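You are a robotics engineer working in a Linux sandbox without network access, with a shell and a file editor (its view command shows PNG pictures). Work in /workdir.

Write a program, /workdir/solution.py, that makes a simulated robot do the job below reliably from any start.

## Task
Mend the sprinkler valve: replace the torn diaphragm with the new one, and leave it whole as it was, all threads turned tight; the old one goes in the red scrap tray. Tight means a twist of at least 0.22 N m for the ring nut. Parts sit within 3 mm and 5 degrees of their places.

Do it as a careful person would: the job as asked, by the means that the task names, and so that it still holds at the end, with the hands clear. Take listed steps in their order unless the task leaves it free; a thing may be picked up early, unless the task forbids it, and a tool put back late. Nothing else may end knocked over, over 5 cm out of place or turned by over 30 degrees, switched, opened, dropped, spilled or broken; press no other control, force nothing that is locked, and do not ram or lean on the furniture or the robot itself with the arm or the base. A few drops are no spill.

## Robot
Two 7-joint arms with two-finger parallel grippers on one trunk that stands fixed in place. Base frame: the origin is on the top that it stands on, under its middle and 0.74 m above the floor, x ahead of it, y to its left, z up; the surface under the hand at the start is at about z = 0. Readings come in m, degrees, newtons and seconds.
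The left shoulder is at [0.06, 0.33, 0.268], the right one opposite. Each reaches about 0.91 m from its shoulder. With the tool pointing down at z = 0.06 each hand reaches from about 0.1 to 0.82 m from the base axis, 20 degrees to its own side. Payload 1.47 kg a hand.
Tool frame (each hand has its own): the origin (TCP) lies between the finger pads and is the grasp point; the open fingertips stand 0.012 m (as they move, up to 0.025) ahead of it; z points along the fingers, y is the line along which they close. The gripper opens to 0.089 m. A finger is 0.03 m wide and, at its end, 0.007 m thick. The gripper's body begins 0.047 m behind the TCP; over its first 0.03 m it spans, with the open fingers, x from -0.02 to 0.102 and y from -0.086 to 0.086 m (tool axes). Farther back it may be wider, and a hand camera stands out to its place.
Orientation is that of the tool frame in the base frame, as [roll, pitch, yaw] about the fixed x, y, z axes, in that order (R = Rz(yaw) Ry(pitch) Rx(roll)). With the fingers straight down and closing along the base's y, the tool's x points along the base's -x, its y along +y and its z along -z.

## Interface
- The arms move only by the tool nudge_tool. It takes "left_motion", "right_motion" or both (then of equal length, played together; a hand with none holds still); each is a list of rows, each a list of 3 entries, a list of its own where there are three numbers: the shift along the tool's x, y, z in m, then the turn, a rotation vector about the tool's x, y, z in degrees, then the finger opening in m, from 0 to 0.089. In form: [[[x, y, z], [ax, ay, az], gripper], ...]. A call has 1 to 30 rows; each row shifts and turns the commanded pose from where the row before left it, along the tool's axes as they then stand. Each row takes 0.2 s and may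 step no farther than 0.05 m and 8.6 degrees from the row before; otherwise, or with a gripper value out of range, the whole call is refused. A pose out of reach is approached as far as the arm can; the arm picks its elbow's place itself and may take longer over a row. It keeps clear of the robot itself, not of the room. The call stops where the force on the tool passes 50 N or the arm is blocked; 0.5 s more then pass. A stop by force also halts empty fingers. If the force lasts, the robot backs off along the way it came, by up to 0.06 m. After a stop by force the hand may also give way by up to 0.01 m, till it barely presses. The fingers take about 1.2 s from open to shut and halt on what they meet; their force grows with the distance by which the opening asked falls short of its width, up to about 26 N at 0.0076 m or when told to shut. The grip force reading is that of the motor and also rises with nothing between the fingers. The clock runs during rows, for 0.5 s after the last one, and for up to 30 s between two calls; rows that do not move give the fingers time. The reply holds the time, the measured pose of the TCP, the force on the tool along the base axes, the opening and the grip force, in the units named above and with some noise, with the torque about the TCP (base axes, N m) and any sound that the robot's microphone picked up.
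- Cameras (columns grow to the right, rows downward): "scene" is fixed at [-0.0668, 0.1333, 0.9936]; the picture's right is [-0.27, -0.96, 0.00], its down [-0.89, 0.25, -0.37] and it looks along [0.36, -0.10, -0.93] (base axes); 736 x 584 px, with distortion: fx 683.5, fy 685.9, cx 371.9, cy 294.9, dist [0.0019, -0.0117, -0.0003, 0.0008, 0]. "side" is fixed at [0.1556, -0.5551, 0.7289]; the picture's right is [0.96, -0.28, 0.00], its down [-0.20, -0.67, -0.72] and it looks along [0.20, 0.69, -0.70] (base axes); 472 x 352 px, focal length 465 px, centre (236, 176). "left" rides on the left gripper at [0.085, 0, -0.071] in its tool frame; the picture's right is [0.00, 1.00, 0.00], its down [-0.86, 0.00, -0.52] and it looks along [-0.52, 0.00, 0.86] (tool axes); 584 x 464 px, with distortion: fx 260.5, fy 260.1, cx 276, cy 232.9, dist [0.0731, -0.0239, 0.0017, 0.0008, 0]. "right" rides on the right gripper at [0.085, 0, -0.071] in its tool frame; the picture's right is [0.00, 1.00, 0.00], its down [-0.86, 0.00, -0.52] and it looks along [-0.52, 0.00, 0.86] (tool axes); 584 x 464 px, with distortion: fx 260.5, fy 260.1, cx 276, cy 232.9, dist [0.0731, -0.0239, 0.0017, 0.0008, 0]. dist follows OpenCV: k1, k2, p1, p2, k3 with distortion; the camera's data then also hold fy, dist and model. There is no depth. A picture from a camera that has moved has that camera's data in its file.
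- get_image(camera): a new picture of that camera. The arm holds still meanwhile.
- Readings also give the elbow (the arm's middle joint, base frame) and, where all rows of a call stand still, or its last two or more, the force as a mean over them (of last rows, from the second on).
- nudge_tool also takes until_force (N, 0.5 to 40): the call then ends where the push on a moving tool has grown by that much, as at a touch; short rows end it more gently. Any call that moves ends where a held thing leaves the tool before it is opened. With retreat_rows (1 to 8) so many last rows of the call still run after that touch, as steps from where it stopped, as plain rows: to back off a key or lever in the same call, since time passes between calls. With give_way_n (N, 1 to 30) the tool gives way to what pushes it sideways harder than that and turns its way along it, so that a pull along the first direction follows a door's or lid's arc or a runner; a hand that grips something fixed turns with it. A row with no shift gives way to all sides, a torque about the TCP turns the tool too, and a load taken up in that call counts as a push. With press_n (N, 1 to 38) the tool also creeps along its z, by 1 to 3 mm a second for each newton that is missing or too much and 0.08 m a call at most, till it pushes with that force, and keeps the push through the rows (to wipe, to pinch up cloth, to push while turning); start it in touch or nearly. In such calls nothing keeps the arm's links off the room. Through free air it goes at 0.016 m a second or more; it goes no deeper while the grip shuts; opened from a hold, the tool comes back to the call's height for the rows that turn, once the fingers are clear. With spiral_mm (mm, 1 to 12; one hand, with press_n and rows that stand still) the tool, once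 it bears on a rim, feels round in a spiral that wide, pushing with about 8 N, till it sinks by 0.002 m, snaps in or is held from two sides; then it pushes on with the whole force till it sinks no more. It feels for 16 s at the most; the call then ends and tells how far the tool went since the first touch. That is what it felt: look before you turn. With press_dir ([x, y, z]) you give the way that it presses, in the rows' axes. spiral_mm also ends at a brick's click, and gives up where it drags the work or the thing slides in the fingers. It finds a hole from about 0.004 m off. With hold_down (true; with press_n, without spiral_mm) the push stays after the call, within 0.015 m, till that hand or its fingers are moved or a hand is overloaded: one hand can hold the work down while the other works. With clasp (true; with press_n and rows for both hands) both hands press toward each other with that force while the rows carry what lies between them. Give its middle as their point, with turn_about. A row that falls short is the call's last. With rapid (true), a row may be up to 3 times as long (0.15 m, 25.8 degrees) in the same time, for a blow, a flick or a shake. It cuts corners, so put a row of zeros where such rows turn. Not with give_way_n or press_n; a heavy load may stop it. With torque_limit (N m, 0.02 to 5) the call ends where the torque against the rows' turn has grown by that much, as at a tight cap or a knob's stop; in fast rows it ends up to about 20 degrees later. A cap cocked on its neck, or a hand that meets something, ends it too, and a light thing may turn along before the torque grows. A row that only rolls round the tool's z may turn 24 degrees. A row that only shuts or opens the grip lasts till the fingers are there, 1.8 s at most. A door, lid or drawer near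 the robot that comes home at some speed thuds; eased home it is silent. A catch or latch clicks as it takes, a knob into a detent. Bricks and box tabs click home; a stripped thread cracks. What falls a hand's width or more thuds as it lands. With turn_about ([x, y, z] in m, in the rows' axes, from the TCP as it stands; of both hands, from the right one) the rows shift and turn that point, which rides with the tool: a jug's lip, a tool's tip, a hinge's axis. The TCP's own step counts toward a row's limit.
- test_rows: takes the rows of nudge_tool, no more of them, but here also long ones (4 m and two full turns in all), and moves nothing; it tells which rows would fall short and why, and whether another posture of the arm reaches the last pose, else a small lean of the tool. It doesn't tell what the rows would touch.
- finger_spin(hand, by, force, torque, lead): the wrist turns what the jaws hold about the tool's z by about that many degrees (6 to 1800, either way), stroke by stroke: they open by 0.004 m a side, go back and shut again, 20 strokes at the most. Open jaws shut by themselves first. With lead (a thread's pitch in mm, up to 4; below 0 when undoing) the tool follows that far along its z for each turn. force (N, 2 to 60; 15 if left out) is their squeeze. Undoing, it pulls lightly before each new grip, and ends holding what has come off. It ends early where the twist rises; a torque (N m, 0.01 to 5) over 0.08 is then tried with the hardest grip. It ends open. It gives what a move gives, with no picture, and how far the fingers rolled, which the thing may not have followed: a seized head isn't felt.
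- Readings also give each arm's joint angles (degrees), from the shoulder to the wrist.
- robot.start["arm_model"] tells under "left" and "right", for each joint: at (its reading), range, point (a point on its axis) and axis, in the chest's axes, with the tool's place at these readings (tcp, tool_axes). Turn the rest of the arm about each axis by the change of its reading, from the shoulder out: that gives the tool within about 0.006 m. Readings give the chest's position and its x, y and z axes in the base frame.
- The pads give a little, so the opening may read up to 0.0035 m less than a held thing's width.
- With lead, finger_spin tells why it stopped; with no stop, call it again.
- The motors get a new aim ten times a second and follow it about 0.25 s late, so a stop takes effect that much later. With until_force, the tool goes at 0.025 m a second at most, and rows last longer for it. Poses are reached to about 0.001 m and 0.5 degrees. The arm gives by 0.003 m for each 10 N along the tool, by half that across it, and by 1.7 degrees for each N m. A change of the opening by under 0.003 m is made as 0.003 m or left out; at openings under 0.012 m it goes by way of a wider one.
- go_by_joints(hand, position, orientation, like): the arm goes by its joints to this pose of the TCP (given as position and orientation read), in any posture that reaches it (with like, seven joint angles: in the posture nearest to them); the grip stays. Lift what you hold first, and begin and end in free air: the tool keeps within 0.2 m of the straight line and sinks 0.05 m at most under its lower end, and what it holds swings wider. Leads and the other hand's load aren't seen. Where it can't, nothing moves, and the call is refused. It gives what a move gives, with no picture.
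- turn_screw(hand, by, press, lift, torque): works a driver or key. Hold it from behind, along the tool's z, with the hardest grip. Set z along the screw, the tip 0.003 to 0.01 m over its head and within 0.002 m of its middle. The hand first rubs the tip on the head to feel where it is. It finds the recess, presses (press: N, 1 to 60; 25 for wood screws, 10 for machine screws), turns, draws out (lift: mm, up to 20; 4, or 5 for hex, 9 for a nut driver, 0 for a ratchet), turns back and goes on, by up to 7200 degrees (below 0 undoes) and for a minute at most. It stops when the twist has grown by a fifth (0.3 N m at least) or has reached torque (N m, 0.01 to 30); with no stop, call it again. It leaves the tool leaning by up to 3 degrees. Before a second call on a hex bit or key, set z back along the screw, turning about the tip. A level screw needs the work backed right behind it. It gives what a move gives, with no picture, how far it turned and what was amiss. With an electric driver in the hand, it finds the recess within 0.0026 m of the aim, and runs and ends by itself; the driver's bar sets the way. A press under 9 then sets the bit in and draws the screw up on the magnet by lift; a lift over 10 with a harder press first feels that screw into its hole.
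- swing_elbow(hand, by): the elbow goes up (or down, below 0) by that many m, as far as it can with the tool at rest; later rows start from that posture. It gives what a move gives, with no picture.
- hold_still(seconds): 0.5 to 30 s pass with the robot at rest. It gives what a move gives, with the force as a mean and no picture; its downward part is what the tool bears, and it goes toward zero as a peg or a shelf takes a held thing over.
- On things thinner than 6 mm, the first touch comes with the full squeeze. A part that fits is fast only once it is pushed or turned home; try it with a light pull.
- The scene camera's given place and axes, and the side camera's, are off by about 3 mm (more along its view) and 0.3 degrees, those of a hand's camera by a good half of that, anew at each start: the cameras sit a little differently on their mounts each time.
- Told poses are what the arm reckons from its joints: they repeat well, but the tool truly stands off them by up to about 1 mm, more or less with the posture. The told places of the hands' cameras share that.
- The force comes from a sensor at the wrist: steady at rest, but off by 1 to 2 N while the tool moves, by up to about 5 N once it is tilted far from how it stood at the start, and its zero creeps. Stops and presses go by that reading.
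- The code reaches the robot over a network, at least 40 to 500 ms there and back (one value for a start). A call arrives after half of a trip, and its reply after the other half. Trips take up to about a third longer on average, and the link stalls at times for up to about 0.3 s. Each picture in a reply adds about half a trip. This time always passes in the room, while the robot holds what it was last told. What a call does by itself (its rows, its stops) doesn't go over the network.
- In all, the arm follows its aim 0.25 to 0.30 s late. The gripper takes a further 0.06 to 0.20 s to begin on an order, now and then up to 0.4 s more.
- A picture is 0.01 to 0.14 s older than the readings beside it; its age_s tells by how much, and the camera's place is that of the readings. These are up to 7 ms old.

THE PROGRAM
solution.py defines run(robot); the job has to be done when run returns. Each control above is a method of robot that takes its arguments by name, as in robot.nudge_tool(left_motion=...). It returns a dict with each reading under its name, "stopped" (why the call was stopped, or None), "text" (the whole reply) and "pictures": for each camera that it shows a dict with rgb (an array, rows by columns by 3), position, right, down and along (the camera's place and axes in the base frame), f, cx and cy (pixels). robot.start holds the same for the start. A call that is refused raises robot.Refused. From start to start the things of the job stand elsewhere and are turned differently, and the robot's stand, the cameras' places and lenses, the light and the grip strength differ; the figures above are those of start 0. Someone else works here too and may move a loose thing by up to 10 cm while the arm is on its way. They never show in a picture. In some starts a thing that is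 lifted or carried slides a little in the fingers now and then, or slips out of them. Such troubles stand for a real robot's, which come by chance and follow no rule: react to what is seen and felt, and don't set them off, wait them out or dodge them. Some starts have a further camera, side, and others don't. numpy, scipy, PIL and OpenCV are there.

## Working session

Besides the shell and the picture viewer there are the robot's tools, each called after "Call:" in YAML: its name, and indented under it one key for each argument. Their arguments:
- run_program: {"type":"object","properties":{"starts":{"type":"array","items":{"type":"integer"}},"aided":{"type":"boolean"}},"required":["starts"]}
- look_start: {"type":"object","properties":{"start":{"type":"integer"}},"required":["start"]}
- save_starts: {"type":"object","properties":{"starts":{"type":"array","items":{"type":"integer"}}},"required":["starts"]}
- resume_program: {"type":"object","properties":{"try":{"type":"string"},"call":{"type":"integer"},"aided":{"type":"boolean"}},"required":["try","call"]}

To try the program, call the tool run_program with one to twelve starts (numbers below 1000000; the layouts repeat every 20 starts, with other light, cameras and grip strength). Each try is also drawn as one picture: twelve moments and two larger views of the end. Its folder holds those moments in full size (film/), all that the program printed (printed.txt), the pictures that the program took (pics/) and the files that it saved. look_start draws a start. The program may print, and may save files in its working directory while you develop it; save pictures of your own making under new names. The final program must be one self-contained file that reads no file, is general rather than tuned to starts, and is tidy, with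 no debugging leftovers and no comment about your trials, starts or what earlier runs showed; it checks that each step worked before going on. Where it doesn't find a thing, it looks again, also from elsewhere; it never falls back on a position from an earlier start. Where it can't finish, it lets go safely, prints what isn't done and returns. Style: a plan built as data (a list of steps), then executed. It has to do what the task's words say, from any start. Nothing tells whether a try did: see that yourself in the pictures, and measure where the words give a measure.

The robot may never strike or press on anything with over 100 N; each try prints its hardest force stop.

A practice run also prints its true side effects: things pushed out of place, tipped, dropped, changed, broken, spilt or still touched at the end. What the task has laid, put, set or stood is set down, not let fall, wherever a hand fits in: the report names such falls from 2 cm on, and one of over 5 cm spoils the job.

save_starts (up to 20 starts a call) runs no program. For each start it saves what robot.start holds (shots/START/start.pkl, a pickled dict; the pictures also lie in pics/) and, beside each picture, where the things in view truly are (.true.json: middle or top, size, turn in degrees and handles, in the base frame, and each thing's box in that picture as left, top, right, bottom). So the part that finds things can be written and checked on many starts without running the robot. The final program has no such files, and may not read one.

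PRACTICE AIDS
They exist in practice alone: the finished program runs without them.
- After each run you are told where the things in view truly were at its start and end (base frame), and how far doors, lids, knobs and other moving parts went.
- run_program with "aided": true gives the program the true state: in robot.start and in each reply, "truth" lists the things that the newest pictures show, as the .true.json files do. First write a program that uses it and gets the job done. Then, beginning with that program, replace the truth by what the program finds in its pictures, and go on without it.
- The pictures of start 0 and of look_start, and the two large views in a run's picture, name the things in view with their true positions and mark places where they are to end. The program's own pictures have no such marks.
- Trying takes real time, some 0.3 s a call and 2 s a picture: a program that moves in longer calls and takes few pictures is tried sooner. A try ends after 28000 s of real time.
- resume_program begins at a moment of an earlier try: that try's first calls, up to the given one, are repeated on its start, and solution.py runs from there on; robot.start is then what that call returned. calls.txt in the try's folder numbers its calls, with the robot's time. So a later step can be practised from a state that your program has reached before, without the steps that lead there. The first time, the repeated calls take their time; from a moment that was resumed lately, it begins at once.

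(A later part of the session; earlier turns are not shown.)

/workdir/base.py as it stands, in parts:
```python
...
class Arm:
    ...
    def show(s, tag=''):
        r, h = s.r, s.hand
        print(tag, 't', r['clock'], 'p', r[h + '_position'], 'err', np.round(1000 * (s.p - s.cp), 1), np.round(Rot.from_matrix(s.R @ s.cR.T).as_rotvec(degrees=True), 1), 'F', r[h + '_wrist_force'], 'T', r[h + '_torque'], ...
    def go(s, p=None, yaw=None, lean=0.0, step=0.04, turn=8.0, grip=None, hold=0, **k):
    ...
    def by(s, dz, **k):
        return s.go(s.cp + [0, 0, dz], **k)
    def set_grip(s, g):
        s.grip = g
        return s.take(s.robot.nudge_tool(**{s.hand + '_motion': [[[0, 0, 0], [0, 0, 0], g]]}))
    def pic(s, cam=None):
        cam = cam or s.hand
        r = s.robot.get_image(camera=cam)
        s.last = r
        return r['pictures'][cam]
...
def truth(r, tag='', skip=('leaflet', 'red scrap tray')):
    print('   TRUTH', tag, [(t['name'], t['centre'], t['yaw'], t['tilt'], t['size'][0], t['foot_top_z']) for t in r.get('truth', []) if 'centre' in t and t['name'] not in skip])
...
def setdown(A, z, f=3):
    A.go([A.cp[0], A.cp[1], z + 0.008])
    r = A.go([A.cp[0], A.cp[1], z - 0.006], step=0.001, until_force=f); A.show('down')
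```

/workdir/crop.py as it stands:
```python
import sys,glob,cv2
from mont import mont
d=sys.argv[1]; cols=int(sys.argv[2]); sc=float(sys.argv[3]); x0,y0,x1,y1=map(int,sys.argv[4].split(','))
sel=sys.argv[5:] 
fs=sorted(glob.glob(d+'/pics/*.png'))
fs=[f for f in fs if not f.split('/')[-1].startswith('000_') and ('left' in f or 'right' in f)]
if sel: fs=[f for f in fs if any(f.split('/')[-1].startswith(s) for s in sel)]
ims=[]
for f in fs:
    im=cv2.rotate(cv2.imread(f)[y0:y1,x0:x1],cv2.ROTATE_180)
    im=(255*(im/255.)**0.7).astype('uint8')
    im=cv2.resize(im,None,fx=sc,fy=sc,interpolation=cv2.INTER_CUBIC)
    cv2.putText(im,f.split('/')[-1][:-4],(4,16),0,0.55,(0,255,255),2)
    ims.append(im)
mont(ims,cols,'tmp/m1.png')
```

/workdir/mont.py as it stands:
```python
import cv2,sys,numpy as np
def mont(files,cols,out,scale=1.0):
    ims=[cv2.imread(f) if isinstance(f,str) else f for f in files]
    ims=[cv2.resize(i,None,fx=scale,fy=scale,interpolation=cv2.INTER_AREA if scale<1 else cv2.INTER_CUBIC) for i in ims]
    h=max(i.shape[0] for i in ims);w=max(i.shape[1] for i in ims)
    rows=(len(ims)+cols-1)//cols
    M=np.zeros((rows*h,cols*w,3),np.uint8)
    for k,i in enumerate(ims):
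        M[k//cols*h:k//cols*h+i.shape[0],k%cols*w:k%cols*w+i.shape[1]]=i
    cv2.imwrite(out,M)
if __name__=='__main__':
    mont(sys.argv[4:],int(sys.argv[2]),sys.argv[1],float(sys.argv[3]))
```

```bash
cd /workdir; d=$(ls -d runs/* | tail -1); head -n -6 $d/printed.txt; python3 crop.py $d 5 1.6 166,130,386,390
```

```text
a t 5.2 p [0.3297, 0.1196, 0.1995] err [-0.3 -0.4 -0.5] [0.1 0.1 0.1] F [0.3, 0.0, -0.1] T [0.0, 0.04, 0.01] w 0.0781 gf 0.0 q [69, -26, -29, 144, -14, 60, -130] 
hold t 7.1 p [0.3298, 0.1196, 0.1999] err [-0.2 -0.4 -0.1] [-0.1 -0.   0.2] F [0.3, 0.1, 0.1] T [-0.02, 0.05, 0.0] w 0.0781 gf 0.1 q [69, -26, -29, 144, -14, 60, -130] 
dx t 8.1 p [0.3298, 0.1196, 0.1998] err [-0.5 -0.4 -0.2] [-0.1 -0.   0.2] F [0.3, 0.2, 0.0] T [-0.03, 0.05, 0.0] w 0.0781 gf 0.0 q [69, -26, -29, 144, -14, 60, -130] 
dx t 9.0 p [0.3309, 0.1194, 0.1999] err [ 0.3 -0.6 -0.1] [-0.1 -0.   0.2] F [0.1, -0.1, 0.0] T [0.01, 0.01, 0.01] w 0.0781 gf 0.1 q [69, -26, -29, 144, -14, 60, -130] 
dx t 9.9 p [0.331, 0.1194, 0.1999] err [ 0.1 -0.6 -0.1] [-0.1 -0.   0.2] F [0.1, 0.0, 0.0] T [0.0, 0.02, 0.0] w 0.0781 gf 0.1 q [69, -26, -29, 144, -14, 60, -130] 
dx t 10.8 p [0.331, 0.1194, 0.1999] err [-0.2 -0.6 -0.1] [-0.1 -0.   0.2] F [0.1, 0.0, 0.0] T [-0.01, 0.01, 0.0] w 0.0781 gf 0.1 q [69, -26, -29, 144, -14, 60, -130] 
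dx t 11.7 p [0.331, 0.1194, 0.1999] err [-0.5 -0.6 -0.1] [-0.1 -0.   0.2] F [0.1, -0.1, -0.1] T [0.0, 0.01, 0.0] w 0.0781 gf 0.1 q [69, -26, -29, 144, -14, 60, -130] 
-dx t 12.6 p [0.331, 0.1194, 0.1999] err [-0.2 -0.6 -0.1] [-0.1 -0.   0.2] F [0.1, -0.1, -0.1] T [0.01, 0.02, 0.01] w 0.0781 gf 0.1 q [69, -26, -29, 144, -14, 60, -130] 
-dx t 13.6 p [0.331, 0.1194, 0.1999] err [ 0.1 -0.6 -0.1] [-0.1 -0.   0.2] F [0.0, 0.0, -0.1] T [0.0, 0.01, 0.0] w 0.0781 gf 0.0 q [69, -26, -29, 144, -14, 60, -130] 
-dx t 14.5 p [0.331, 0.1194, 0.1999] err [ 0.4 -0.6 -0.1] [-0.1 -0.   0.2] F [0.1, 0.0, -0.2] T [-0.01, 0.01, 0.0] w 0.0781 gf 0.0 q [69, -26, -29, 144, -14, 60, -130] 
-dx t 15.4 p [0.3298, 0.1196, 0.1999] err [-0.5 -0.4 -0.1] [-0.1 -0.   0.2] F [-0.2, 0.0, -0.2] T [-0.01, -0.03, 0.0] w 0.0781 gf 0.1 q [69, -26, -29, 144, -14, 60, -130] 
-dx t 16.3 p [0.3298, 0.1196, 0.2] err [-0.2 -0.4 -0. ] [-0.1 -0.   0.2] F [-0.2, 0.0, -0.2] T [-0.01, -0.03, 0.0] w 0.0781 gf 0.0 q [69, -26, -29, 144, -14, 60, -130] 
 t 17.6 p [0.3298, 0.1207, 0.0982] err [-0.2  0.7  0.2] [-0.   0.1  0.2] F [0.3, -0.2, 0.2] T [0.02, 0.04, 0.0] w 0.0781 gf 0.1 q [70, -14, -33, 153, -12, 39, -133] 
grip t 21.2 p [0.3298, 0.12, 0.0985] err [-0.2  0.   0.5] [-0.  -0.   0.2] F [-0.2, 0.2, 0.5] T [-0.02, -0.03, 0.04] w 0.0587 gf 25.2 q [70, -14, -33, 153, -12, 39, -133] 
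turned t 26.5 p [0.3308, 0.1202, 0.1] err [0.8 0.2 0.5] [-0.2 -0.1  0.3] F [3.5, 1.6, -0.1] T [0.01, 0.01, -0.04] w 0.0587 gf 25.4 q [49, -12, -12, 153, -4, 38, 41] 
pull t 27.9 p [0.3308, 0.1202, 0.0999] err [0.8 0.2 0. ] [-0.4 -0.1  0.5] F [3.0, -1.0, -1.1] T [-0.07, 0.04, 0.01] w 0.0587 gf 25.4 q [49, -12, -12, 153, -4, 38, 41] stopped in row 4 (left hand): the force on the tool changed by as much as was asked; the c
back t 32.9 p [0.3297, 0.1197, 0.0992] err [-0.3 -0.3 -0.3] [-0.2 -0.1 -0.3] F [0.1, -0.3, 0.0] T [0.04, 0.01, 0.0] w 0.0719 gf 0.0 q [70, -14, -34, 153, -12, 39, -133] 
grip t 36.5 p [0.3298, 0.1201, 0.0993] err [-0.2  0.1 -0.2] [0. 0. 0.] F [0.0, -0.3, 0.4] T [0.06, 0.0, 0.0] w 0.0587 gf 25.2 q [70, -14, -34, 153, -12, 39, -133] 
turned t 41.8 p [0.3309, 0.1201, 0.1009] err [ 0.9  0.1 -0.1] [-0.1 -0.   0.3] F [4.6, 0.5, -1.1] T [0.1, 0.05, -0.05] w 0.0587 gf 25.6 q [46, -12, -9, 153, -3, 39, 40] 
pull t 43.2 p [0.3309, 0.1201, 0.1008] err [0.9 0.1 0. ] [0.  0.  0.4] F [0.3, -0.5, 0.2] T [0.09, 0.04, 0.05] w 0.0587 gf 25.1 q [46, -12, -8, 153, -3, 39, 40] stopped in row 4 (left hand): the force on the tool changed by as much as was asked; the c
back t 48.0 p [0.33, 0.1193, 0.1012] err [ 0.  -0.7  0.2] [-0.2 -0.1 -0.1] F [0.2, -0.4, 0.3] T [0.06, 0.02, 0.0] w 0.0719 gf 0.1 q [68, -14, -31, 153, -11, 39, -134] 
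grip t 51.6 p [0.3301, 0.1201, 0.1011] err [0.1 0.1 0.1] [0.  0.  0.2] F [0.0, -0.2, 0.8] T [0.04, 0.0, 0.0] w 0.0587 gf 25.5 q [67, -14, -30, 153, -11, 40, -134] 
turned t 56.9 p [0.3308, 0.1201, 0.1027] err [0.8 0.1 0.2] [-0.1 -0.   0.5] F [5.2, 1.2, -2.1] T [0.01, 0.07, -0.05] w 0.0587 gf 25.3 q [45, -12, -7, 153, -2, 39, 40] 
pull t 58.4 p [0.3308, 0.1202, 0.1027] err [0.8 0.2 0. ] [-0.3 -0.   0.3] F [1.0, 0.1, 0.6] T [-0.11, 0.09, 0.04] w 0.0587 gf 26.1 q [45, -12, -7, 153, -2, 39, 40] stopped in row 4 (left hand): the force on the tool changed by as much as was asked; the c
back t 63.8 p [0.3303, 0.1198, 0.1024] err [ 0.3 -0.2 -0.1] [0.1 0.1 0.1] F [0.3, -0.2, 0.7] T [0.03, 0.04, 0.0] w 0.0719 gf 0.1 q [66, -14, -29, 152, -10, 40, -134] 
grip t 67.4 p [0.33, 0.12, 0.1021] err [ 0.   0.  -0.4] [0.3 0.2 0.2] F [0.3, -0.3, 0.9] T [0.04, 0.04, 0.0] w 0.0587 gf 25.1 q [66, -14, -29, 152, -10, 40, -134] 
turned t 72.7 p [0.3308, 0.1202, 0.1038] err [ 0.8  0.2 -0.2] [-0.4 -0.1  0.7] F [4.2, 1.5, -1.8] T [-0.26, 0.06, -0.05] w 0.0587 gf 26.0 q [44, -13, -7, 153, -2, 39, 40] 
pull t 74.1 p [0.3308, 0.1202, 0.1038] err [0.8 0.2 0. ] [-0.4 -0.1  0.9] F [0.0, 0.0, 0.4] T [0.02, 0.04, 0.01] w 0.0587 gf 25.4 q [44, -13, -7, 153, -2, 39, 40] stopped in row 4 (left hand): the force on the tool changed by as much as was asked; the c
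back t 78.8 p [0.3293, 0.1199, 0.1045] err [-0.7 -0.1  0.5] [0.1 0.  0.1] F [0.2, -0.7, 0.3] T [0.09, 0.02, 0.0] w 0.0719 gf 0.1 q [66, -14, -29, 153, -11, 40, -134] 
grip t 82.2 p [0.3298, 0.1201, 0.1046] err [-0.2  0.1  0.6] [0.2 0.  0.3] F [0.2, -0.4, 0.6] T [0.06, 0.03, 0.0] w 0.0587 gf 25.1 q [66, -14, -29, 152, -11, 40, -134] 
turned t 87.5 p [0.3303, 0.1197, 0.1063] err [ 0.3 -0.3  0.8] [ 0.1 -0.1  0.7] F [3.3, 1.1, 1.0] T [0.04, 0.04, -0.01] w 0.0587 gf 25.7 q [43, -13, -5, 153, -2, 40, 40] 
pull t 89.3 p [0.3299, 0.1194, 0.1103] err [-0.1 -0.6  0.8] [ 0.1 -0.1  0.4] F [0.7, -0.3, 0.2] T [0.04, 0.1, 0.0] w 0.0587 gf 25.3 q [43, -13, -5, 152, -2, 41, 40] 
   TRUTH  [('valve bonnet', [0.33, 0.12, 0.107], -90.0, 0, 0.047, [0.075, 0.138]), ('ring nut', [0.329, 0.119, 0.094], 91.0, 1, 0.059, [0.084, 0.103])]
lifted t 91.8 p [0.3295, 0.1198, 0.1908] err [-0.5 -0.2  1.3] [ 0.1 -0.1  0.3] F [0.4, -0.3, -0.2] T [0.03, 0.05, 0.0] w 0.0587 gf 25.1 q [42, -23, -4, 145, -2, 57, 40] 
turned t 97.1 p [0.3296, 0.1197, 0.2015] err [-0.4 -0.3  1.5] [ 0.  -0.1  0.4] F [0.2, -0.6, 0.0] T [0.09, 0.03, 0.0] w 0.0587 gf 24.6 q [76, -28, -34, 144, -18, 62, -126] 
   TRUTH  [('valve bonnet', [0.33, 0.12, 0.107], -90.0, 0, 0.047, [0.075, 0.138]), ('ring nut', [0.33, 0.12, 0.185], -85.0, 0, 0.059, [0.176, 0.195])]
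down t 104.7 p [0.3315, -0.1505, 0.0261] err [ 1.5 -0.5  0. ] [ 0.1 -0.1  0.6] F [0.6, -0.3, 1.0] T [0.06, 0.08, 0.0] w 0.0587 gf 24.8 q [82, 35, -24, 108, 20, 41, -132] stopped in row 14 (left hand): the force on the tool changed by as much as was asked; the 
   TRUTH  [('valve bonnet', [0.33, 0.12, 0.107], -90.0, 0, 0.047, [0.075, 0.138]), ('ring nut', [0.331, -0.15, 0.01], -85.0, 0, 0.059, [0.0, 0.019])]
bonnet t 115.3 p [0.33, 0.1196, 0.1383] err [ 0.  -0.4  0.3] [ 0.  -0.1  0.1] F [0.7, -0.9, 0.9] T [0.09, 0.06, 0.0] w 0.024 gf 25.5 q [76, -21, -38, 150, -18, 49, -128] 
```

View /workdir/tmp/m1.png

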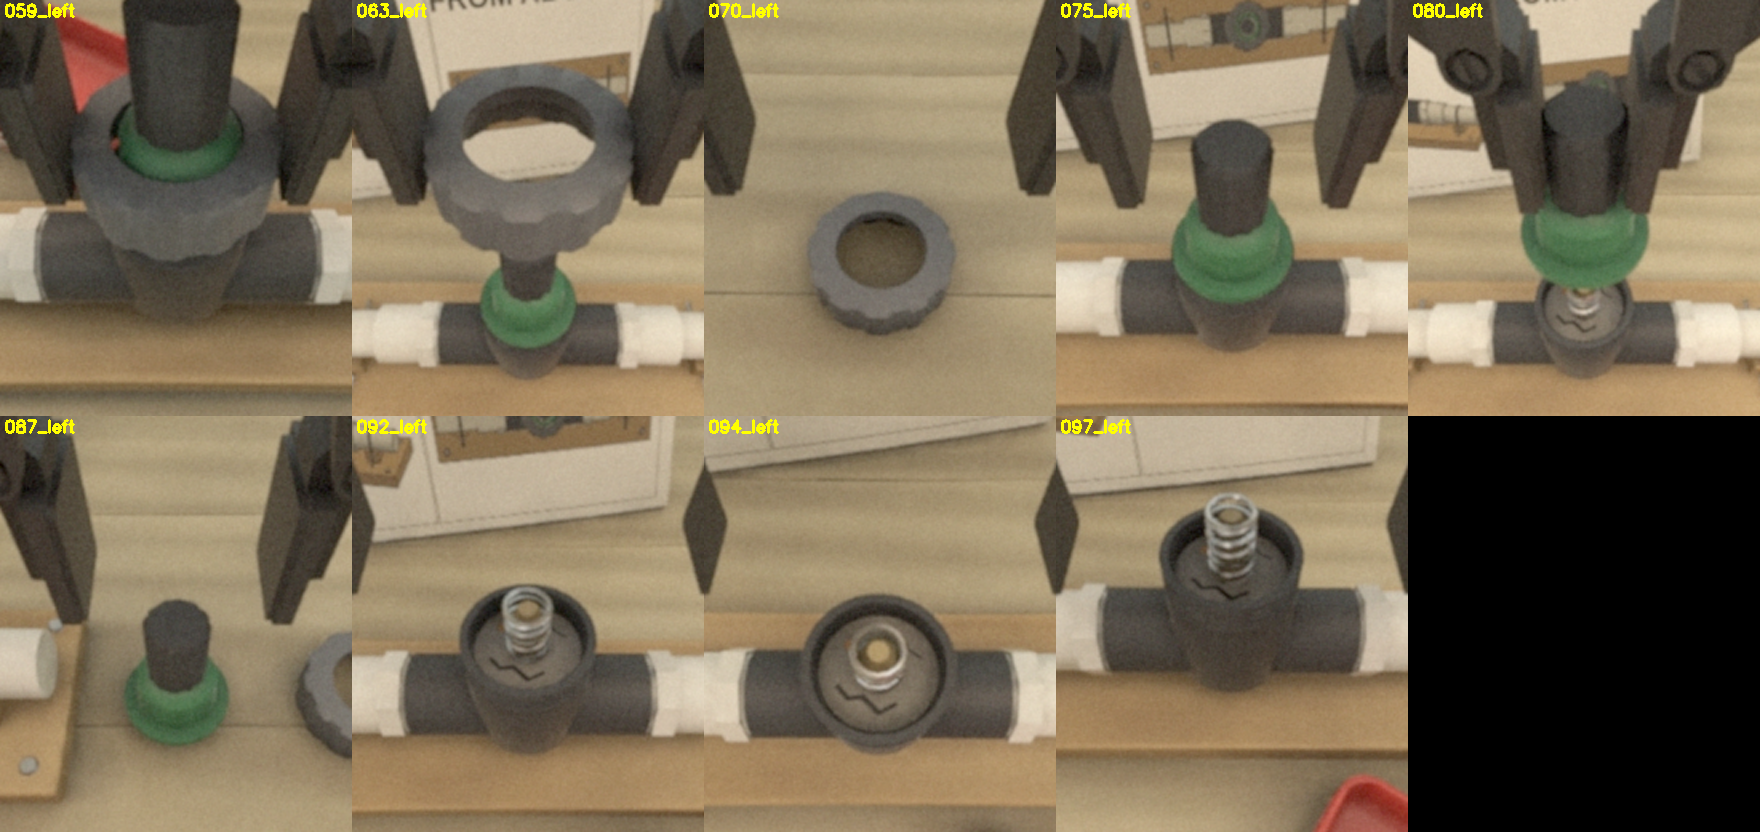

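```bash
cd /workdir
tail -2 runs/005_start0/calls.txt; cat > ex1.py <<'E'
def run(robot):
    L = Arm(robot, 'left')
    def tr(names):
        L.pic(); truth(L.last, '', [n for n in ('leaflet', 'red scrap tray', 'new diaphragm', 'torn diaphragm', 'valve spring', 'valve bonnet', 'ring nut') if not any(k in n for k in names)])
    for ax in range(3):
        out = []
        for i in range(12):
            p = np.array([0.33, 0.12, 0.13]); p[ax] += 0.0003 * i
            L.go(p); out.append(np.round((L.p - [0.33, 0.12, 0.13]) * 1000, 1).tolist())
            if ax == 0: print(L.r['left_joint angles'], L.r['left_orientation'])
        print(ax, out)
    L.go([0.33, 0.12, 0.13], grip=0.035)
    L.go([0.33, 0.12, 0.109], step=0.005); L.set_grip(0.0); L.show('spring'); tr(['spring', 'torn'])
    L.by(0.04, step=0.005); L.show('lifted'); tr(['spring', 'torn'])
    L.go([0.24, -0.08, 0.15]); setdown(L, 0.035, 2)
    L.set_grip(0.03); L.by(0.03); tr(['spring'])
    L.go([0.24, -0.08, 0.15]); L.go([0.33, 0.12, 0.15]); L.go([0.33, 0.12, 0.13]); tr(['torn'])
    L.go([0.33, 0.12, 0.109], step=0.005); L.set_grip(0.0); L.show('old')
    L.by(0.04, step=0.003); L.show('lifted'); tr(['torn'])
    L.go([0.201, 0.051, 0.15]); setdown(L, 0.043, 2); L.set_grip(0.03); L.by(0.04); tr(['torn'])
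    L.go([0.201, 0.051, 0.15]); L.go([0.33, 0.12, 0.15]); L.go([0.33, 0.12, 0.12]); L.pic()
    L.go([0.33, 0.12, 0.15]); L.go([0.185, -0.134, 0.15]); L.go([0.185, -0.134, 0.06]); L.go([0.185, -0.134, 0.039], step=0.005)
    L.set_grip(0.0); L.show('new'); L.by(0.11); tr(['new'])
    L.go([0.33, 0.12, 0.15]); L.go([0.33, 0.12, 0.13]); tr(['new'])
E
cat base.py ex1.py > solution.py
```

```text
79 137.8 s get_image
80 138.8 s nudge_tool
```

Call:
resume_program:
  try: "005_start0"
  call: 98
  aided: true

```text
refused: call: 1 to 80 in that try
```

```bash
cd /workdir; d=$(ls -d runs/* | tail -1); cat $d/printed.txt; tail -1 $d/calls.txt; ls $d/pics | tail -20 | tr '\n' ' '; python3 crop.py $d 5 2.0 190,160,366,360
```

```text
a t 5.2 p [0.3297, 0.1196, 0.1995] err [-0.3 -0.4 -0.5] [0.1 0.1 0.1] F [0.3, 0.0, -0.1] T [0.0, 0.04, 0.01] w 0.0781 gf 0.0 q [69, -26, -29, 144, -14, 60, -130] 
hold t 7.1 p [0.3298, 0.1196, 0.1999] err [-0.2 -0.4 -0.1] [-0.1 -0.   0.2] F [0.3, 0.1, 0.1] T [-0.02, 0.05, 0.0] w 0.0781 gf 0.1 q [69, -26, -29, 144, -14, 60, -130] 
dx t 8.1 p [0.3298, 0.1196, 0.1998] err [-0.5 -0.4 -0.2] [-0.1 -0.   0.2] F [0.3, 0.2, 0.0] T [-0.03, 0.05, 0.0] w 0.0781 gf 0.0 q [69, -26, -29, 144, -14, 60, -130] 
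dx t 9.0 p [0.3309, 0.1194, 0.1999] err [ 0.3 -0.6 -0.1] [-0.1 -0.   0.2] F [0.1, -0.1, 0.0] T [0.01, 0.01, 0.01] w 0.0781 gf 0.1 q [69, -26, -29, 144, -14, 60, -130] 
dx t 9.9 p [0.331, 0.1194, 0.1999] err [ 0.1 -0.6 -0.1] [-0.1 -0.   0.2] F [0.1, 0.0, 0.0] T [0.0, 0.02, 0.0] w 0.0781 gf 0.1 q [69, -26, -29, 144, -14, 60, -130] 
dx t 10.8 p [0.331, 0.1194, 0.1999] err [-0.2 -0.6 -0.1] [-0.1 -0.   0.2] F [0.1, 0.0, 0.0] T [-0.01, 0.01, 0.0] w 0.0781 gf 0.1 q [69, -26, -29, 144, -14, 60, -130] 
dx t 11.7 p [0.331, 0.1194, 0.1999] err [-0.5 -0.6 -0.1] [-0.1 -0.   0.2] F [0.1, -0.1, -0.1] T [0.0, 0.01, 0.0] w 0.0781 gf 0.1 q [69, -26, -29, 144, -14, 60, -130] 
-dx t 12.6 p [0.331, 0.1194, 0.1999] err [-0.2 -0.6 -0.1] [-0.1 -0.   0.2] F [0.1, -0.1, -0.1] T [0.01, 0.02, 0.01] w 0.0781 gf 0.1 q [69, -26, -29, 144, -14, 60, -130] 
-dx t 13.6 p [0.331, 0.1194, 0.1999] err [ 0.1 -0.6 -0.1] [-0.1 -0.   0.2] F [0.0, 0.0, -0.1] T [0.0, 0.01, 0.0] w 0.0781 gf 0.0 q [69, -26, -29, 144, -14, 60, -130] 
-dx t 14.5 p [0.331, 0.1194, 0.1999] err [ 0.4 -0.6 -0.1] [-0.1 -0.   0.2] F [0.1, 0.0, -0.2] T [-0.01, 0.01, 0.0] w 0.0781 gf 0.0 q [69, -26, -29, 144, -14, 60, -130] 
-dx t 15.4 p [0.3298, 0.1196, 0.1999] err [-0.5 -0.4 -0.1] [-0.1 -0.   0.2] F [-0.2, 0.0, -0.2] T [-0.01, -0.03, 0.0] w 0.0781 gf 0.1 q [69, -26, -29, 144, -14, 60, -130] 
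-dx t 16.3 p [0.3298, 0.1196, 0.2] err [-0.2 -0.4 -0. ] [-0.1 -0.   0.2] F [-0.2, 0.0, -0.2] T [-0.01, -0.03, 0.0] w 0.0781 gf 0.0 q [69, -26, -29, 144, -14, 60, -130] 
 t 17.6 p [0.3298, 0.1207, 0.0982] err [-0.2  0.7  0.2] [-0.   0.1  0.2] F [0.3, -0.2, 0.2] T [0.02, 0.04, 0.0] w 0.0781 gf 0.1 q [70, -14, -33, 153, -12, 39, -133] 
grip t 21.2 p [0.3298, 0.12, 0.0985] err [-0.2  0.   0.5] [-0.  -0.   0.2] F [-0.2, 0.2, 0.5] T [-0.02, -0.03, 0.04] w 0.0587 gf 25.2 q [70, -14, -33, 153, -12, 39, -133] 
turned t 26.5 p [0.3308, 0.1202, 0.1] err [0.8 0.2 0.5] [-0.2 -0.1  0.3] F [3.5, 1.6, -0.1] T [0.01, 0.01, -0.04] w 0.0587 gf 25.4 q [49, -12, -12, 153, -4, 38, 41] 
pull t 27.9 p [0.3308, 0.1202, 0.0999] err [0.8 0.2 0. ] [-0.4 -0.1  0.5] F [3.0, -1.0, -1.1] T [-0.07, 0.04, 0.01] w 0.0587 gf 25.4 q [49, -12, -12, 153, -4, 38, 41] stopped in row 4 (left hand): the force on the tool changed by as much as was asked; the c
back t 32.9 p [0.3297, 0.1197, 0.0992] err [-0.3 -0.3 -0.3] [-0.2 -0.1 -0.3] F [0.1, -0.3, 0.0] T [0.04, 0.01, 0.0] w 0.0719 gf 0.0 q [70, -14, -34, 153, -12, 39, -133] 
grip t 36.5 p [0.3298, 0.1201, 0.0993] err [-0.2  0.1 -0.2] [0. 0. 0.] F [0.0, -0.3, 0.4] T [0.06, 0.0, 0.0] w 0.0587 gf 25.2 q [70, -14, -34, 153, -12, 39, -133] 
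turned t 41.8 p [0.3309, 0.1201, 0.1009] err [ 0.9  0.1 -0.1] [-0.1 -0.   0.3] F [4.6, 0.5, -1.1] T [0.1, 0.05, -0.05] w 0.0587 gf 25.6 q [46, -12, -9, 153, -3, 39, 40] 
pull t 43.2 p [0.3309, 0.1201, 0.1008] err [0.9 0.1 0. ] [0.  0.  0.4] F [0.3, -0.5, 0.2] T [0.09, 0.04, 0.05] w 0.0587 gf 25.1 q [46, -12, -8, 153, -3, 39, 40] stopped in row 4 (left hand): the force on the tool changed by as much as was asked; the c
back t 48.0 p [0.33, 0.1193, 0.1012] err [ 0.  -0.7  0.2] [-0.2 -0.1 -0.1] F [0.2, -0.4, 0.3] T [0.06, 0.02, 0.0] w 0.0719 gf 0.1 q [68, -14, -31, 153, -11, 39, -134] 
grip t 51.6 p [0.3301, 0.1201, 0.1011] err [0.1 0.1 0.1] [0.  0.  0.2] F [0.0, -0.2, 0.8] T [0.04, 0.0, 0.0] w 0.0587 gf 25.5 q [67, -14, -30, 153, -11, 40, -134] 
turned t 56.9 p [0.3308, 0.1201, 0.1027] err [0.8 0.1 0.2] [-0.1 -0.   0.5] F [5.2, 1.2, -2.1] T [0.01, 0.07, -0.05] w 0.0587 gf 25.3 q [45, -12, -7, 153, -2, 39, 40] 
pull t 58.4 p [0.3308, 0.1202, 0.1027] err [0.8 0.2 0. ] [-0.3 -0.   0.3] F [1.0, 0.1, 0.6] T [-0.11, 0.09, 0.04] w 0.0587 gf 26.1 q [45, -12, -7, 153, -2, 39, 40] stopped in row 4 (left hand): the force on the tool changed by as much as was asked; the c
back t 63.8 p [0.3303, 0.1198, 0.1024] err [ 0.3 -0.2 -0.1] [0.1 0.1 0.1] F [0.3, -0.2, 0.7] T [0.03, 0.04, 0.0] w 0.0719 gf 0.1 q [66, -14, -29, 152, -10, 40, -134] 
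grip t 67.4 p [0.33, 0.12, 0.1021] err [ 0.   0.  -0.4] [0.3 0.2 0.2] F [0.3, -0.3, 0.9] T [0.04, 0.04, 0.0] w 0.0587 gf 25.1 q [66, -14, -29, 152, -10, 40, -134] 
turned t 72.7 p [0.3308, 0.1202, 0.1038] err [ 0.8  0.2 -0.2] [-0.4 -0.1  0.7] F [4.2, 1.5, -1.8] T [-0.26, 0.06, -0.05] w 0.0587 gf 26.0 q [44, -13, -7, 153, -2, 39, 40] 
pull t 74.1 p [0.3308, 0.1202, 0.1038] err [0.8 0.2 0. ] [-0.4 -0.1  0.9] F [0.0, 0.0, 0.4] T [0.02, 0.04, 0.01] w 0.0587 gf 25.4 q [44, -13, -7, 153, -2, 39, 40] stopped in row 4 (left hand): the force on the tool changed by as much as was asked; the c
back t 78.8 p [0.3293, 0.1199, 0.1045] err [-0.7 -0.1  0.5] [0.1 0.  0.1] F [0.2, -0.7, 0.3] T [0.09, 0.02, 0.0] w 0.0719 gf 0.1 q [66, -14, -29, 153, -11, 40, -134] 
grip t 82.2 p [0.3298, 0.1201, 0.1046] err [-0.2  0.1  0.6] [0.2 0.  0.3] F [0.2, -0.4, 0.6] T [0.06, 0.03, 0.0] w 0.0587 gf 25.1 q [66, -14, -29, 152, -11, 40, -134] 
turned t 87.5 p [0.3303, 0.1197, 0.1063] err [ 0.3 -0.3  0.8] [ 0.1 -0.1  0.7] F [3.3, 1.1, 1.0] T [0.04, 0.04, -0.01] w 0.0587 gf 25.7 q [43, -13, -5, 153, -2, 40, 40] 
pull t 89.3 p [0.3299, 0.1194, 0.1103] err [-0.1 -0.6  0.8] [ 0.1 -0.1  0.4] F [0.7, -0.3, 0.2] T [0.04, 0.1, 0.0] w 0.0587 gf 25.3 q [43, -13, -5, 152, -2, 41, 40] 
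   TRUTH  [('valve bonnet', [0.33, 0.12, 0.107], -90.0, 0, 0.047, [0.075, 0.138]), ('ring nut', [0.329, 0.119, 0.094], 91.0, 1, 0.059, [0.084, 0.103])]
lifted t 91.8 p [0.3295, 0.1198, 0.1908] err [-0.5 -0.2  1.3] [ 0.1 -0.1  0.3] F [0.4, -0.3, -0.2] T [0.03, 0.05, 0.0] w 0.0587 gf 25.1 q [42, -23, -4, 145, -2, 57, 40] 
turned t 97.1 p [0.3296, 0.1197, 0.2015] err [-0.4 -0.3  1.5] [ 0.  -0.1  0.4] F [0.2, -0.6, 0.0] T [0.09, 0.03, 0.0] w 0.0587 gf 24.6 q [76, -28, -34, 144, -18, 62, -126] 
   TRUTH  [('valve bonnet', [0.33, 0.12, 0.107], -90.0, 0, 0.047, [0.075, 0.138]), ('ring nut', [0.33, 0.12, 0.185], -85.0, 0, 0.059, [0.176, 0.195])]
down t 104.7 p [0.3315, -0.1505, 0.0261] err [ 1.5 -0.5  0. ] [ 0.1 -0.1  0.6] F [0.6, -0.3, 1.0] T [0.06, 0.08, 0.0] w 0.0587 gf 24.8 q [82, 35, -24, 108, 20, 41, -132] stopped in row 14 (left hand): the force on the tool changed by as much as was asked; the 
   TRUTH  [('valve bonnet', [0.33, 0.12, 0.107], -90.0, 0, 0.047, [0.075, 0.138]), ('ring nut', [0.331, -0.15, 0.01], -85.0, 0, 0.059, [0.0, 0.019])]
bonnet t 115.3 p [0.33, 0.1196, 0.1383] err [ 0.  -0.4  0.3] [ 0.  -0.1  0.1] F [0.7, -0.9, 0.9] T [0.09, 0.06, 0.0] w 0.024 gf 25.5 q [76, -21, -38, 150, -18, 49, -128] 
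lifted t 118.4 p [0.3297, 0.1196, 0.1982] err [-0.3 -0.4  0.2] [ 0.  -0.1  0.1] F [0.3, -0.3, -0.8] T [0.03, 0.03, 0.0] w 0.024 gf 26.2 q [76, -28, -35, 144, -18, 61, -127] 
   TRUTH  [('valve spring', [0.33, 0.12, 0.087], -90.0, 0, 0.016, [0.074, 0.099]), ('valve bonnet', [0.33, 0.12, 0.167], -90.0, 0, 0.047, [0.135, 0.198]), ('ring nut', [0.331, -0.15, 0.01], -85.0, 0, 0.059, [0.0, 0.019]), ('torn diaphragm', [0.33, 0.12, 0.084], -90.0, 0, 0.039, [0.07, 0.097])]
down t 126.6 p [0.3311, -0.0656, 0.0634] err [ 1.1 -0.6  0. ] [ 0.  -0.1  0.1] F [0.4, -0.7, 1.1] T [0.09, 0.02, 0.0] w 0.024 gf 26.0 q [84, 19, -28, 126, 14, 39, -134] stopped in row 12 (left hand): the force on the tool changed by as much as was asked; the 
   TRUTH  [('valve bonnet', [0.331, -0.065, 0.032], -90.0, 0, 0.047, [0.0, 0.063]), ('ring nut', [0.331, -0.15, 0.01], -85.0, 0, 0.059, [0.0, 0.019])]
   TRUTH  [('valve spring', [0.33, 0.12, 0.087], -90.0, 0, 0.016, [0.074, 0.099]), ('valve bonnet', [0.331, -0.065, 0.032], -90.0, 0, 0.047, [0.0, 0.063]), ('ring nut', [0.331, -0.15, 0.01], -85.0, 0, 0.059, [0.0, 0.019]), ('torn diaphragm', [0.33, 0.12, 0.084], -90.0, 0, 0.039, [0.07, 0.097])]
 t 135.0 p [0.3587, 0.1197, 0.1138] err [ 0.3 -0.3  0. ] [-0.2  0.1  0.4] F [0.8, -0.6, 0.4] T [0.07, 0.08, -0.01] w 0.0889 gf 0.0 q [82, 1, -52, 135, 10, 59, -156] 
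80 138.8 s nudge_tool
000_side.json 000_side.png 059_left.json 059_left.png 063_left.json 063_left.png 070_left.json 070_left.png 075_left.json 075_left.png 080_left.json 080_left.png 087_left.json 087_left.png 092_left.json 092_left.png 094_left.json 094_left.png 097_left.json 097_left.png 
```

View /workdir/tmp/m1.png

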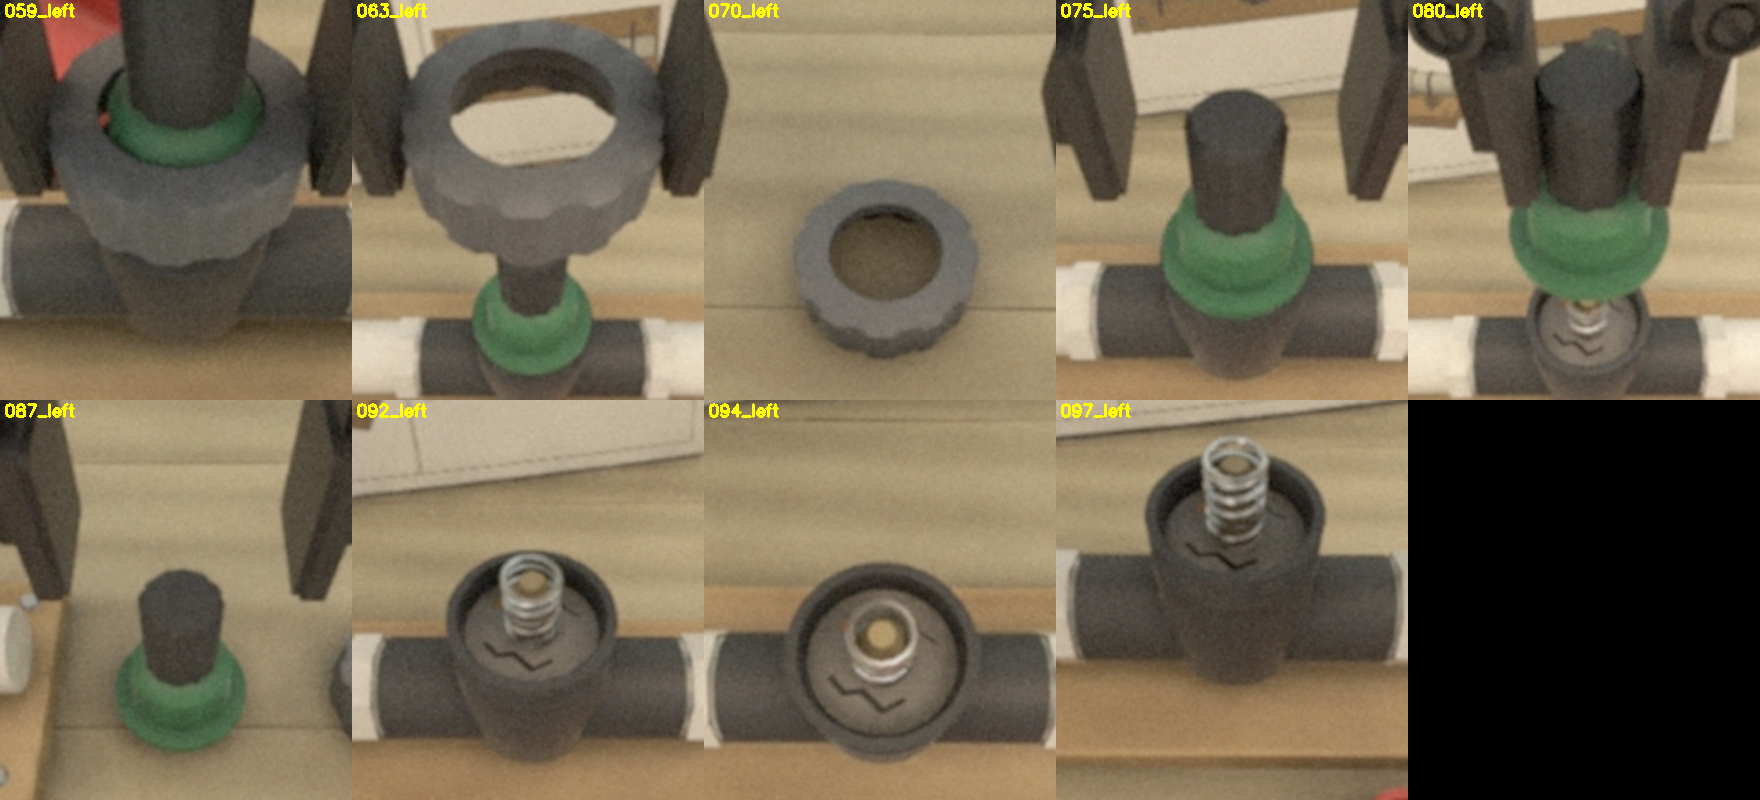

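Call:
resume_program:
  try: "005_start0"
  call: 80
  aided: true

```text
start 0: the program ran to its end; ended at 233 s after 76 calls; force stops 0; side effects: none; picture: runs/006_start0/film.png
truly, at the start (base frame, m): new diaphragm middle [0.185, -0.134, 0.014], turned 113.0 degrees; valve bonnet middle [0.33, 0.12, 0.107], turned -90.0 degrees; ring nut middle [0.33, 0.12, 0.082], turned -90.0 degrees; red scrap tray top [0.201, 0.051, 0.004], turned 56.0 degrees; leaflet middle [0.555, 0.246, 0.133], turned -80.0 degrees; red scrap tray middle [0.201, 0.051, 0.013], turned 56.0 degrees
truly, at the end (base frame, m): new diaphragm middle [0.203, -0.085, 0.014], turned 118.0 degrees; valve spring middle [0.24, -0.079, 0.013], turned -90.0 degrees; valve bonnet middle [0.331, -0.065, 0.032], turned -90.0 degrees; ring nut middle [0.331, -0.15, 0.01], turned -85.0 degrees; torn diaphragm middle [0.2, 0.052, 0.018], turned -90.0 degrees; red scrap tray top [0.201, 0.051, 0.004], turned 56.0 degrees; red scrap tray middle [0.201, 0.051, 0.013], turned 56.0 degrees; leaflet middle [0.555, 0.246, 0.133], turned -80.0 degrees
 -0.8], [-0.7, 2.6, -0.7], [-0.6, 2.5, -0.6], [-0.7, 2.5, -0.7], [-0.3, 3.4, -0.8]]
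2 [[0.0, -0.3, -0.8], [-0.1, -0.1, -0.9], [0.0, 0.1, 0.4], [-0.1, 0.1, 0.3], [-0.1, 0.1, 0.3], [-0.1, 0.0, 1.4], [-0.2, 0.0, 1.3], [-0.2, 0.0, 1.3], [-0.2, 0.1, 2.2], [-0.3, 0.1, 2.1], [-0.3, 0.1, 2.1], [0.0, 0.1, 2.9]]
spring t 176.5 p [0.33, 0.12, 0.1088] err [ 0.   0.  -0.2] [ 0.4 -0.  -0.1] F [0.7, -0.5, 0.6] T [0.06, 0.09, 0.02] w 0.0161 gf 26.0 q [79, -17, -42, 152, -18, 43, -129] 
   TRUTH  [('valve spring', [0.33, 0.12, 0.087], -90.0, 0, 0.016, [0.074, 0.099]), ('torn diaphragm', [0.33, 0.12, 0.084], -90.0, 0, 0.039, [0.07, 0.097])]
lifted t 179.0 p [0.3296, 0.1199, 0.1479] err [-0.4 -0.1 -1.1] [ 0.4 -0.  -0.1] F [0.3, -0.7, 0.3] T [0.08, 0.03, 0.01] w 0.0161 gf 25.7 q [78, -23, -39, 149, -19, 51, -127] 
   TRUTH  [('valve spring', [0.33, 0.12, 0.126], -90.0, 0, 0.016, [0.113, 0.138]), ('torn diaphragm', [0.33, 0.12, 0.084], -90.0, 0, 0.039, [0.07, 0.097])]
down t 186.8 p [0.24, -0.0798, 0.0347] err [0.  0.2 0. ] [ 0.4 -0.  -0.1] F [0.7, -0.4, 0.8] T [0.04, 0.13, 0.01] w 0.0161 gf 26.0 q [92, 17, -25, 133, 13, 32, -123] stopped in row 10 (left hand): the force on the tool changed by as much as was asked; the 
   TRUTH  [('valve spring', [0.24, -0.079, 0.013], -90.0, 0, 0.016, [0.0, 0.025])]
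   TRUTH  [('torn diaphragm', [0.33, 0.12, 0.084], -90.0, 0, 0.039, [0.07, 0.097])]
old t 198.6 p [0.3301, 0.1191, 0.1094] err [ 0.1 -0.9  0.4] [ 0.2 -0.  -0.1] F [0.5, -0.4, 0.4] T [0.04, 0.08, 0.0] w 0.0084 gf 25.9 q [79, -17, -42, 152, -17, 42, -129] 
lifted t 202.9 p [0.3298, 0.1197, 0.1504] err [-0.2 -0.3  1.4] [ 0.2 -0.  -0.1] F [0.4, -0.7, 0.0] T [0.09, 0.06, 0.01] w 0.0084 gf 26.2 q [78, -24, -39, 149, -19, 52, -127] 
   TRUTH  [('torn diaphragm', [0.33, 0.12, 0.125], -90.0, 0, 0.039, [0.111, 0.138])]
down t 210.4 p [0.2007, 0.0516, 0.0433] err [-0.3  0.6  0. ] [ 0.3 -0.  -0.1] F [0.7, -0.1, 0.9] T [0.03, 0.09, 0.01] w 0.0084 gf 25.5 q [88, -7, -26, 161, -8, 26, -111] stopped in row 10 (left hand): the force on the tool changed by as much as was asked; the 
   TRUTH  [('torn diaphragm', [0.2, 0.052, 0.018], -90.0, 0, 0.039, [0.004, 0.031])]
new t 226.0 p [0.1845, -0.1343, 0.0384] err [-0.5 -0.3 -0.6] [ 0.3 -0.  -0.1] F [0.6, -0.6, 0.4] T [0.08, 0.07, 0.0] w 0.0 gf 19.9 q [92, 21, -17, 126, 10, 35, -112] 
   TRUTH  [('new diaphragm', [0.203, -0.085, 0.014], 118.0, 0, 0.039, [0.0, 0.027])]
   TRUTH  [('new diaphragm', [0.203, -0.085, 0.014], 118.0, 0, 0.039, [0.0, 0.027])]
```

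```bash
cd /workdir; d=runs/006_start0; head -15 $d/printed.txt; tail -22 $d/calls.txt | tr '\n' ';'; python3 crop.py $d 5 1.8 190,160,366,360
```

```text
[78.8, -20.7, -41.0, 150.3, -18.9, 47.4, -127.4] [179.6, 0.1, 179.8]
[78.8, -20.7, -41.0, 150.3, -18.9, 47.4, -127.4] [179.6, 0.1, 179.9]
[78.8, -20.7, -41.0, 150.3, -18.9, 47.4, -127.4] [179.6, 0.1, 179.9]
[78.8, -20.6, -41.2, 150.2, -18.8, 47.3, -127.6] [179.6, 0.1, 179.9]
[78.8, -20.6, -41.2, 150.3, -18.8, 47.3, -127.6] [179.6, 0.1, 179.9]
[78.8, -20.6, -41.2, 150.3, -18.8, 47.3, -127.6] [179.6, 0.1, 179.9]
[78.9, -20.4, -41.3, 150.1, -18.7, 47.3, -127.8] [179.6, 0.1, 179.9]
[78.9, -20.4, -41.3, 150.1, -18.7, 47.3, -127.8] [179.6, 0.1, 179.9]
[78.9, -20.4, -41.3, 150.1, -18.7, 47.3, -127.8] [179.6, 0.1, 179.9]
[78.9, -20.4, -41.3, 150.1, -18.7, 47.3, -127.8] [179.6, 0.1, 179.9]
[78.9, -20.2, -41.4, 149.9, -18.6, 47.2, -127.9] [179.6, 0.1, 179.9]
[78.9, -20.2, -41.4, 149.9, -18.6, 47.2, -127.9] [179.6, 0.1, 179.9]
0 [[0.0, -0.7, -0.4], [0.0, -0.7, -0.4], [0.0, -0.7, -0.4], [1.3, 0.0, -0.5], [1.0, -0.1, -0.6], [1.0, -0.1, -0.6], [1.9, -0.2, -0.5], [1.8, -0.2, -0.5], [1.8, -0.2, -0.5], [1.8, -0.2, -0.5], [3.1, -0.6, -0.5], [3.1, -0.5, -0.6]]
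1 [[-0.3, 0.4, -0.7], [-0.1, 0.2, -0.5], [-0.1, 0.2, -0.6], [-0.1, 0.2, -0.6], [0.1, 1.4, -0.8], [0.0, 1.4, -0.8], [0.0, 1.4, -0.8], [0.0, 1.4, -0.8], [-0.7, 2.6, -0.7], [-0.6, 2.5, -0.6], [-0.7, 2.5, -0.7], [-0.3, 3.4, -0.8]]
2 [[0.0, -0.3, -0.8], [-0.1, -0.1, -0.9], [0.0, 0.1, 0.4], [-0.1, 0.1, 0.3], [-0.1, 0.1, 0.3], [-0.1, 0.0, 1.4], [-0.2, 0.0, 1.3], [-0.2, 0.0, 1.3], [-0.2, 0.1, 2.2], [-0.3, 0.1, 2.1], [-0.3, 0.1, 2.1], [0.0, 0.1, 2.9]]
135 202.9 s nudge_tool;136 203.1 s get_image;137 205.5 s nudge_tool;138 207.6 s nudge_tool;139 210.4 s nudge_tool;140 211.9 s nudge_tool;141 212.8 s nudge_tool;142 213.0 s get_image;143 214.2 s nudge_tool;144 215.7 s nudge_tool;145 216.6 s nudge_tool;146 216.7 s get_image;147 217.8 s nudge_tool;148 220.9 s nudge_tool;149 223.0 s nudge_tool;150 224.7 s nudge_tool;151 226.0 s nudge_tool;152 228.2 s nudge_tool;153 228.3 s get_image;154 231.5 s nudge_tool;155 232.4 s nudge_tool;156 232.6 s get_image;
```

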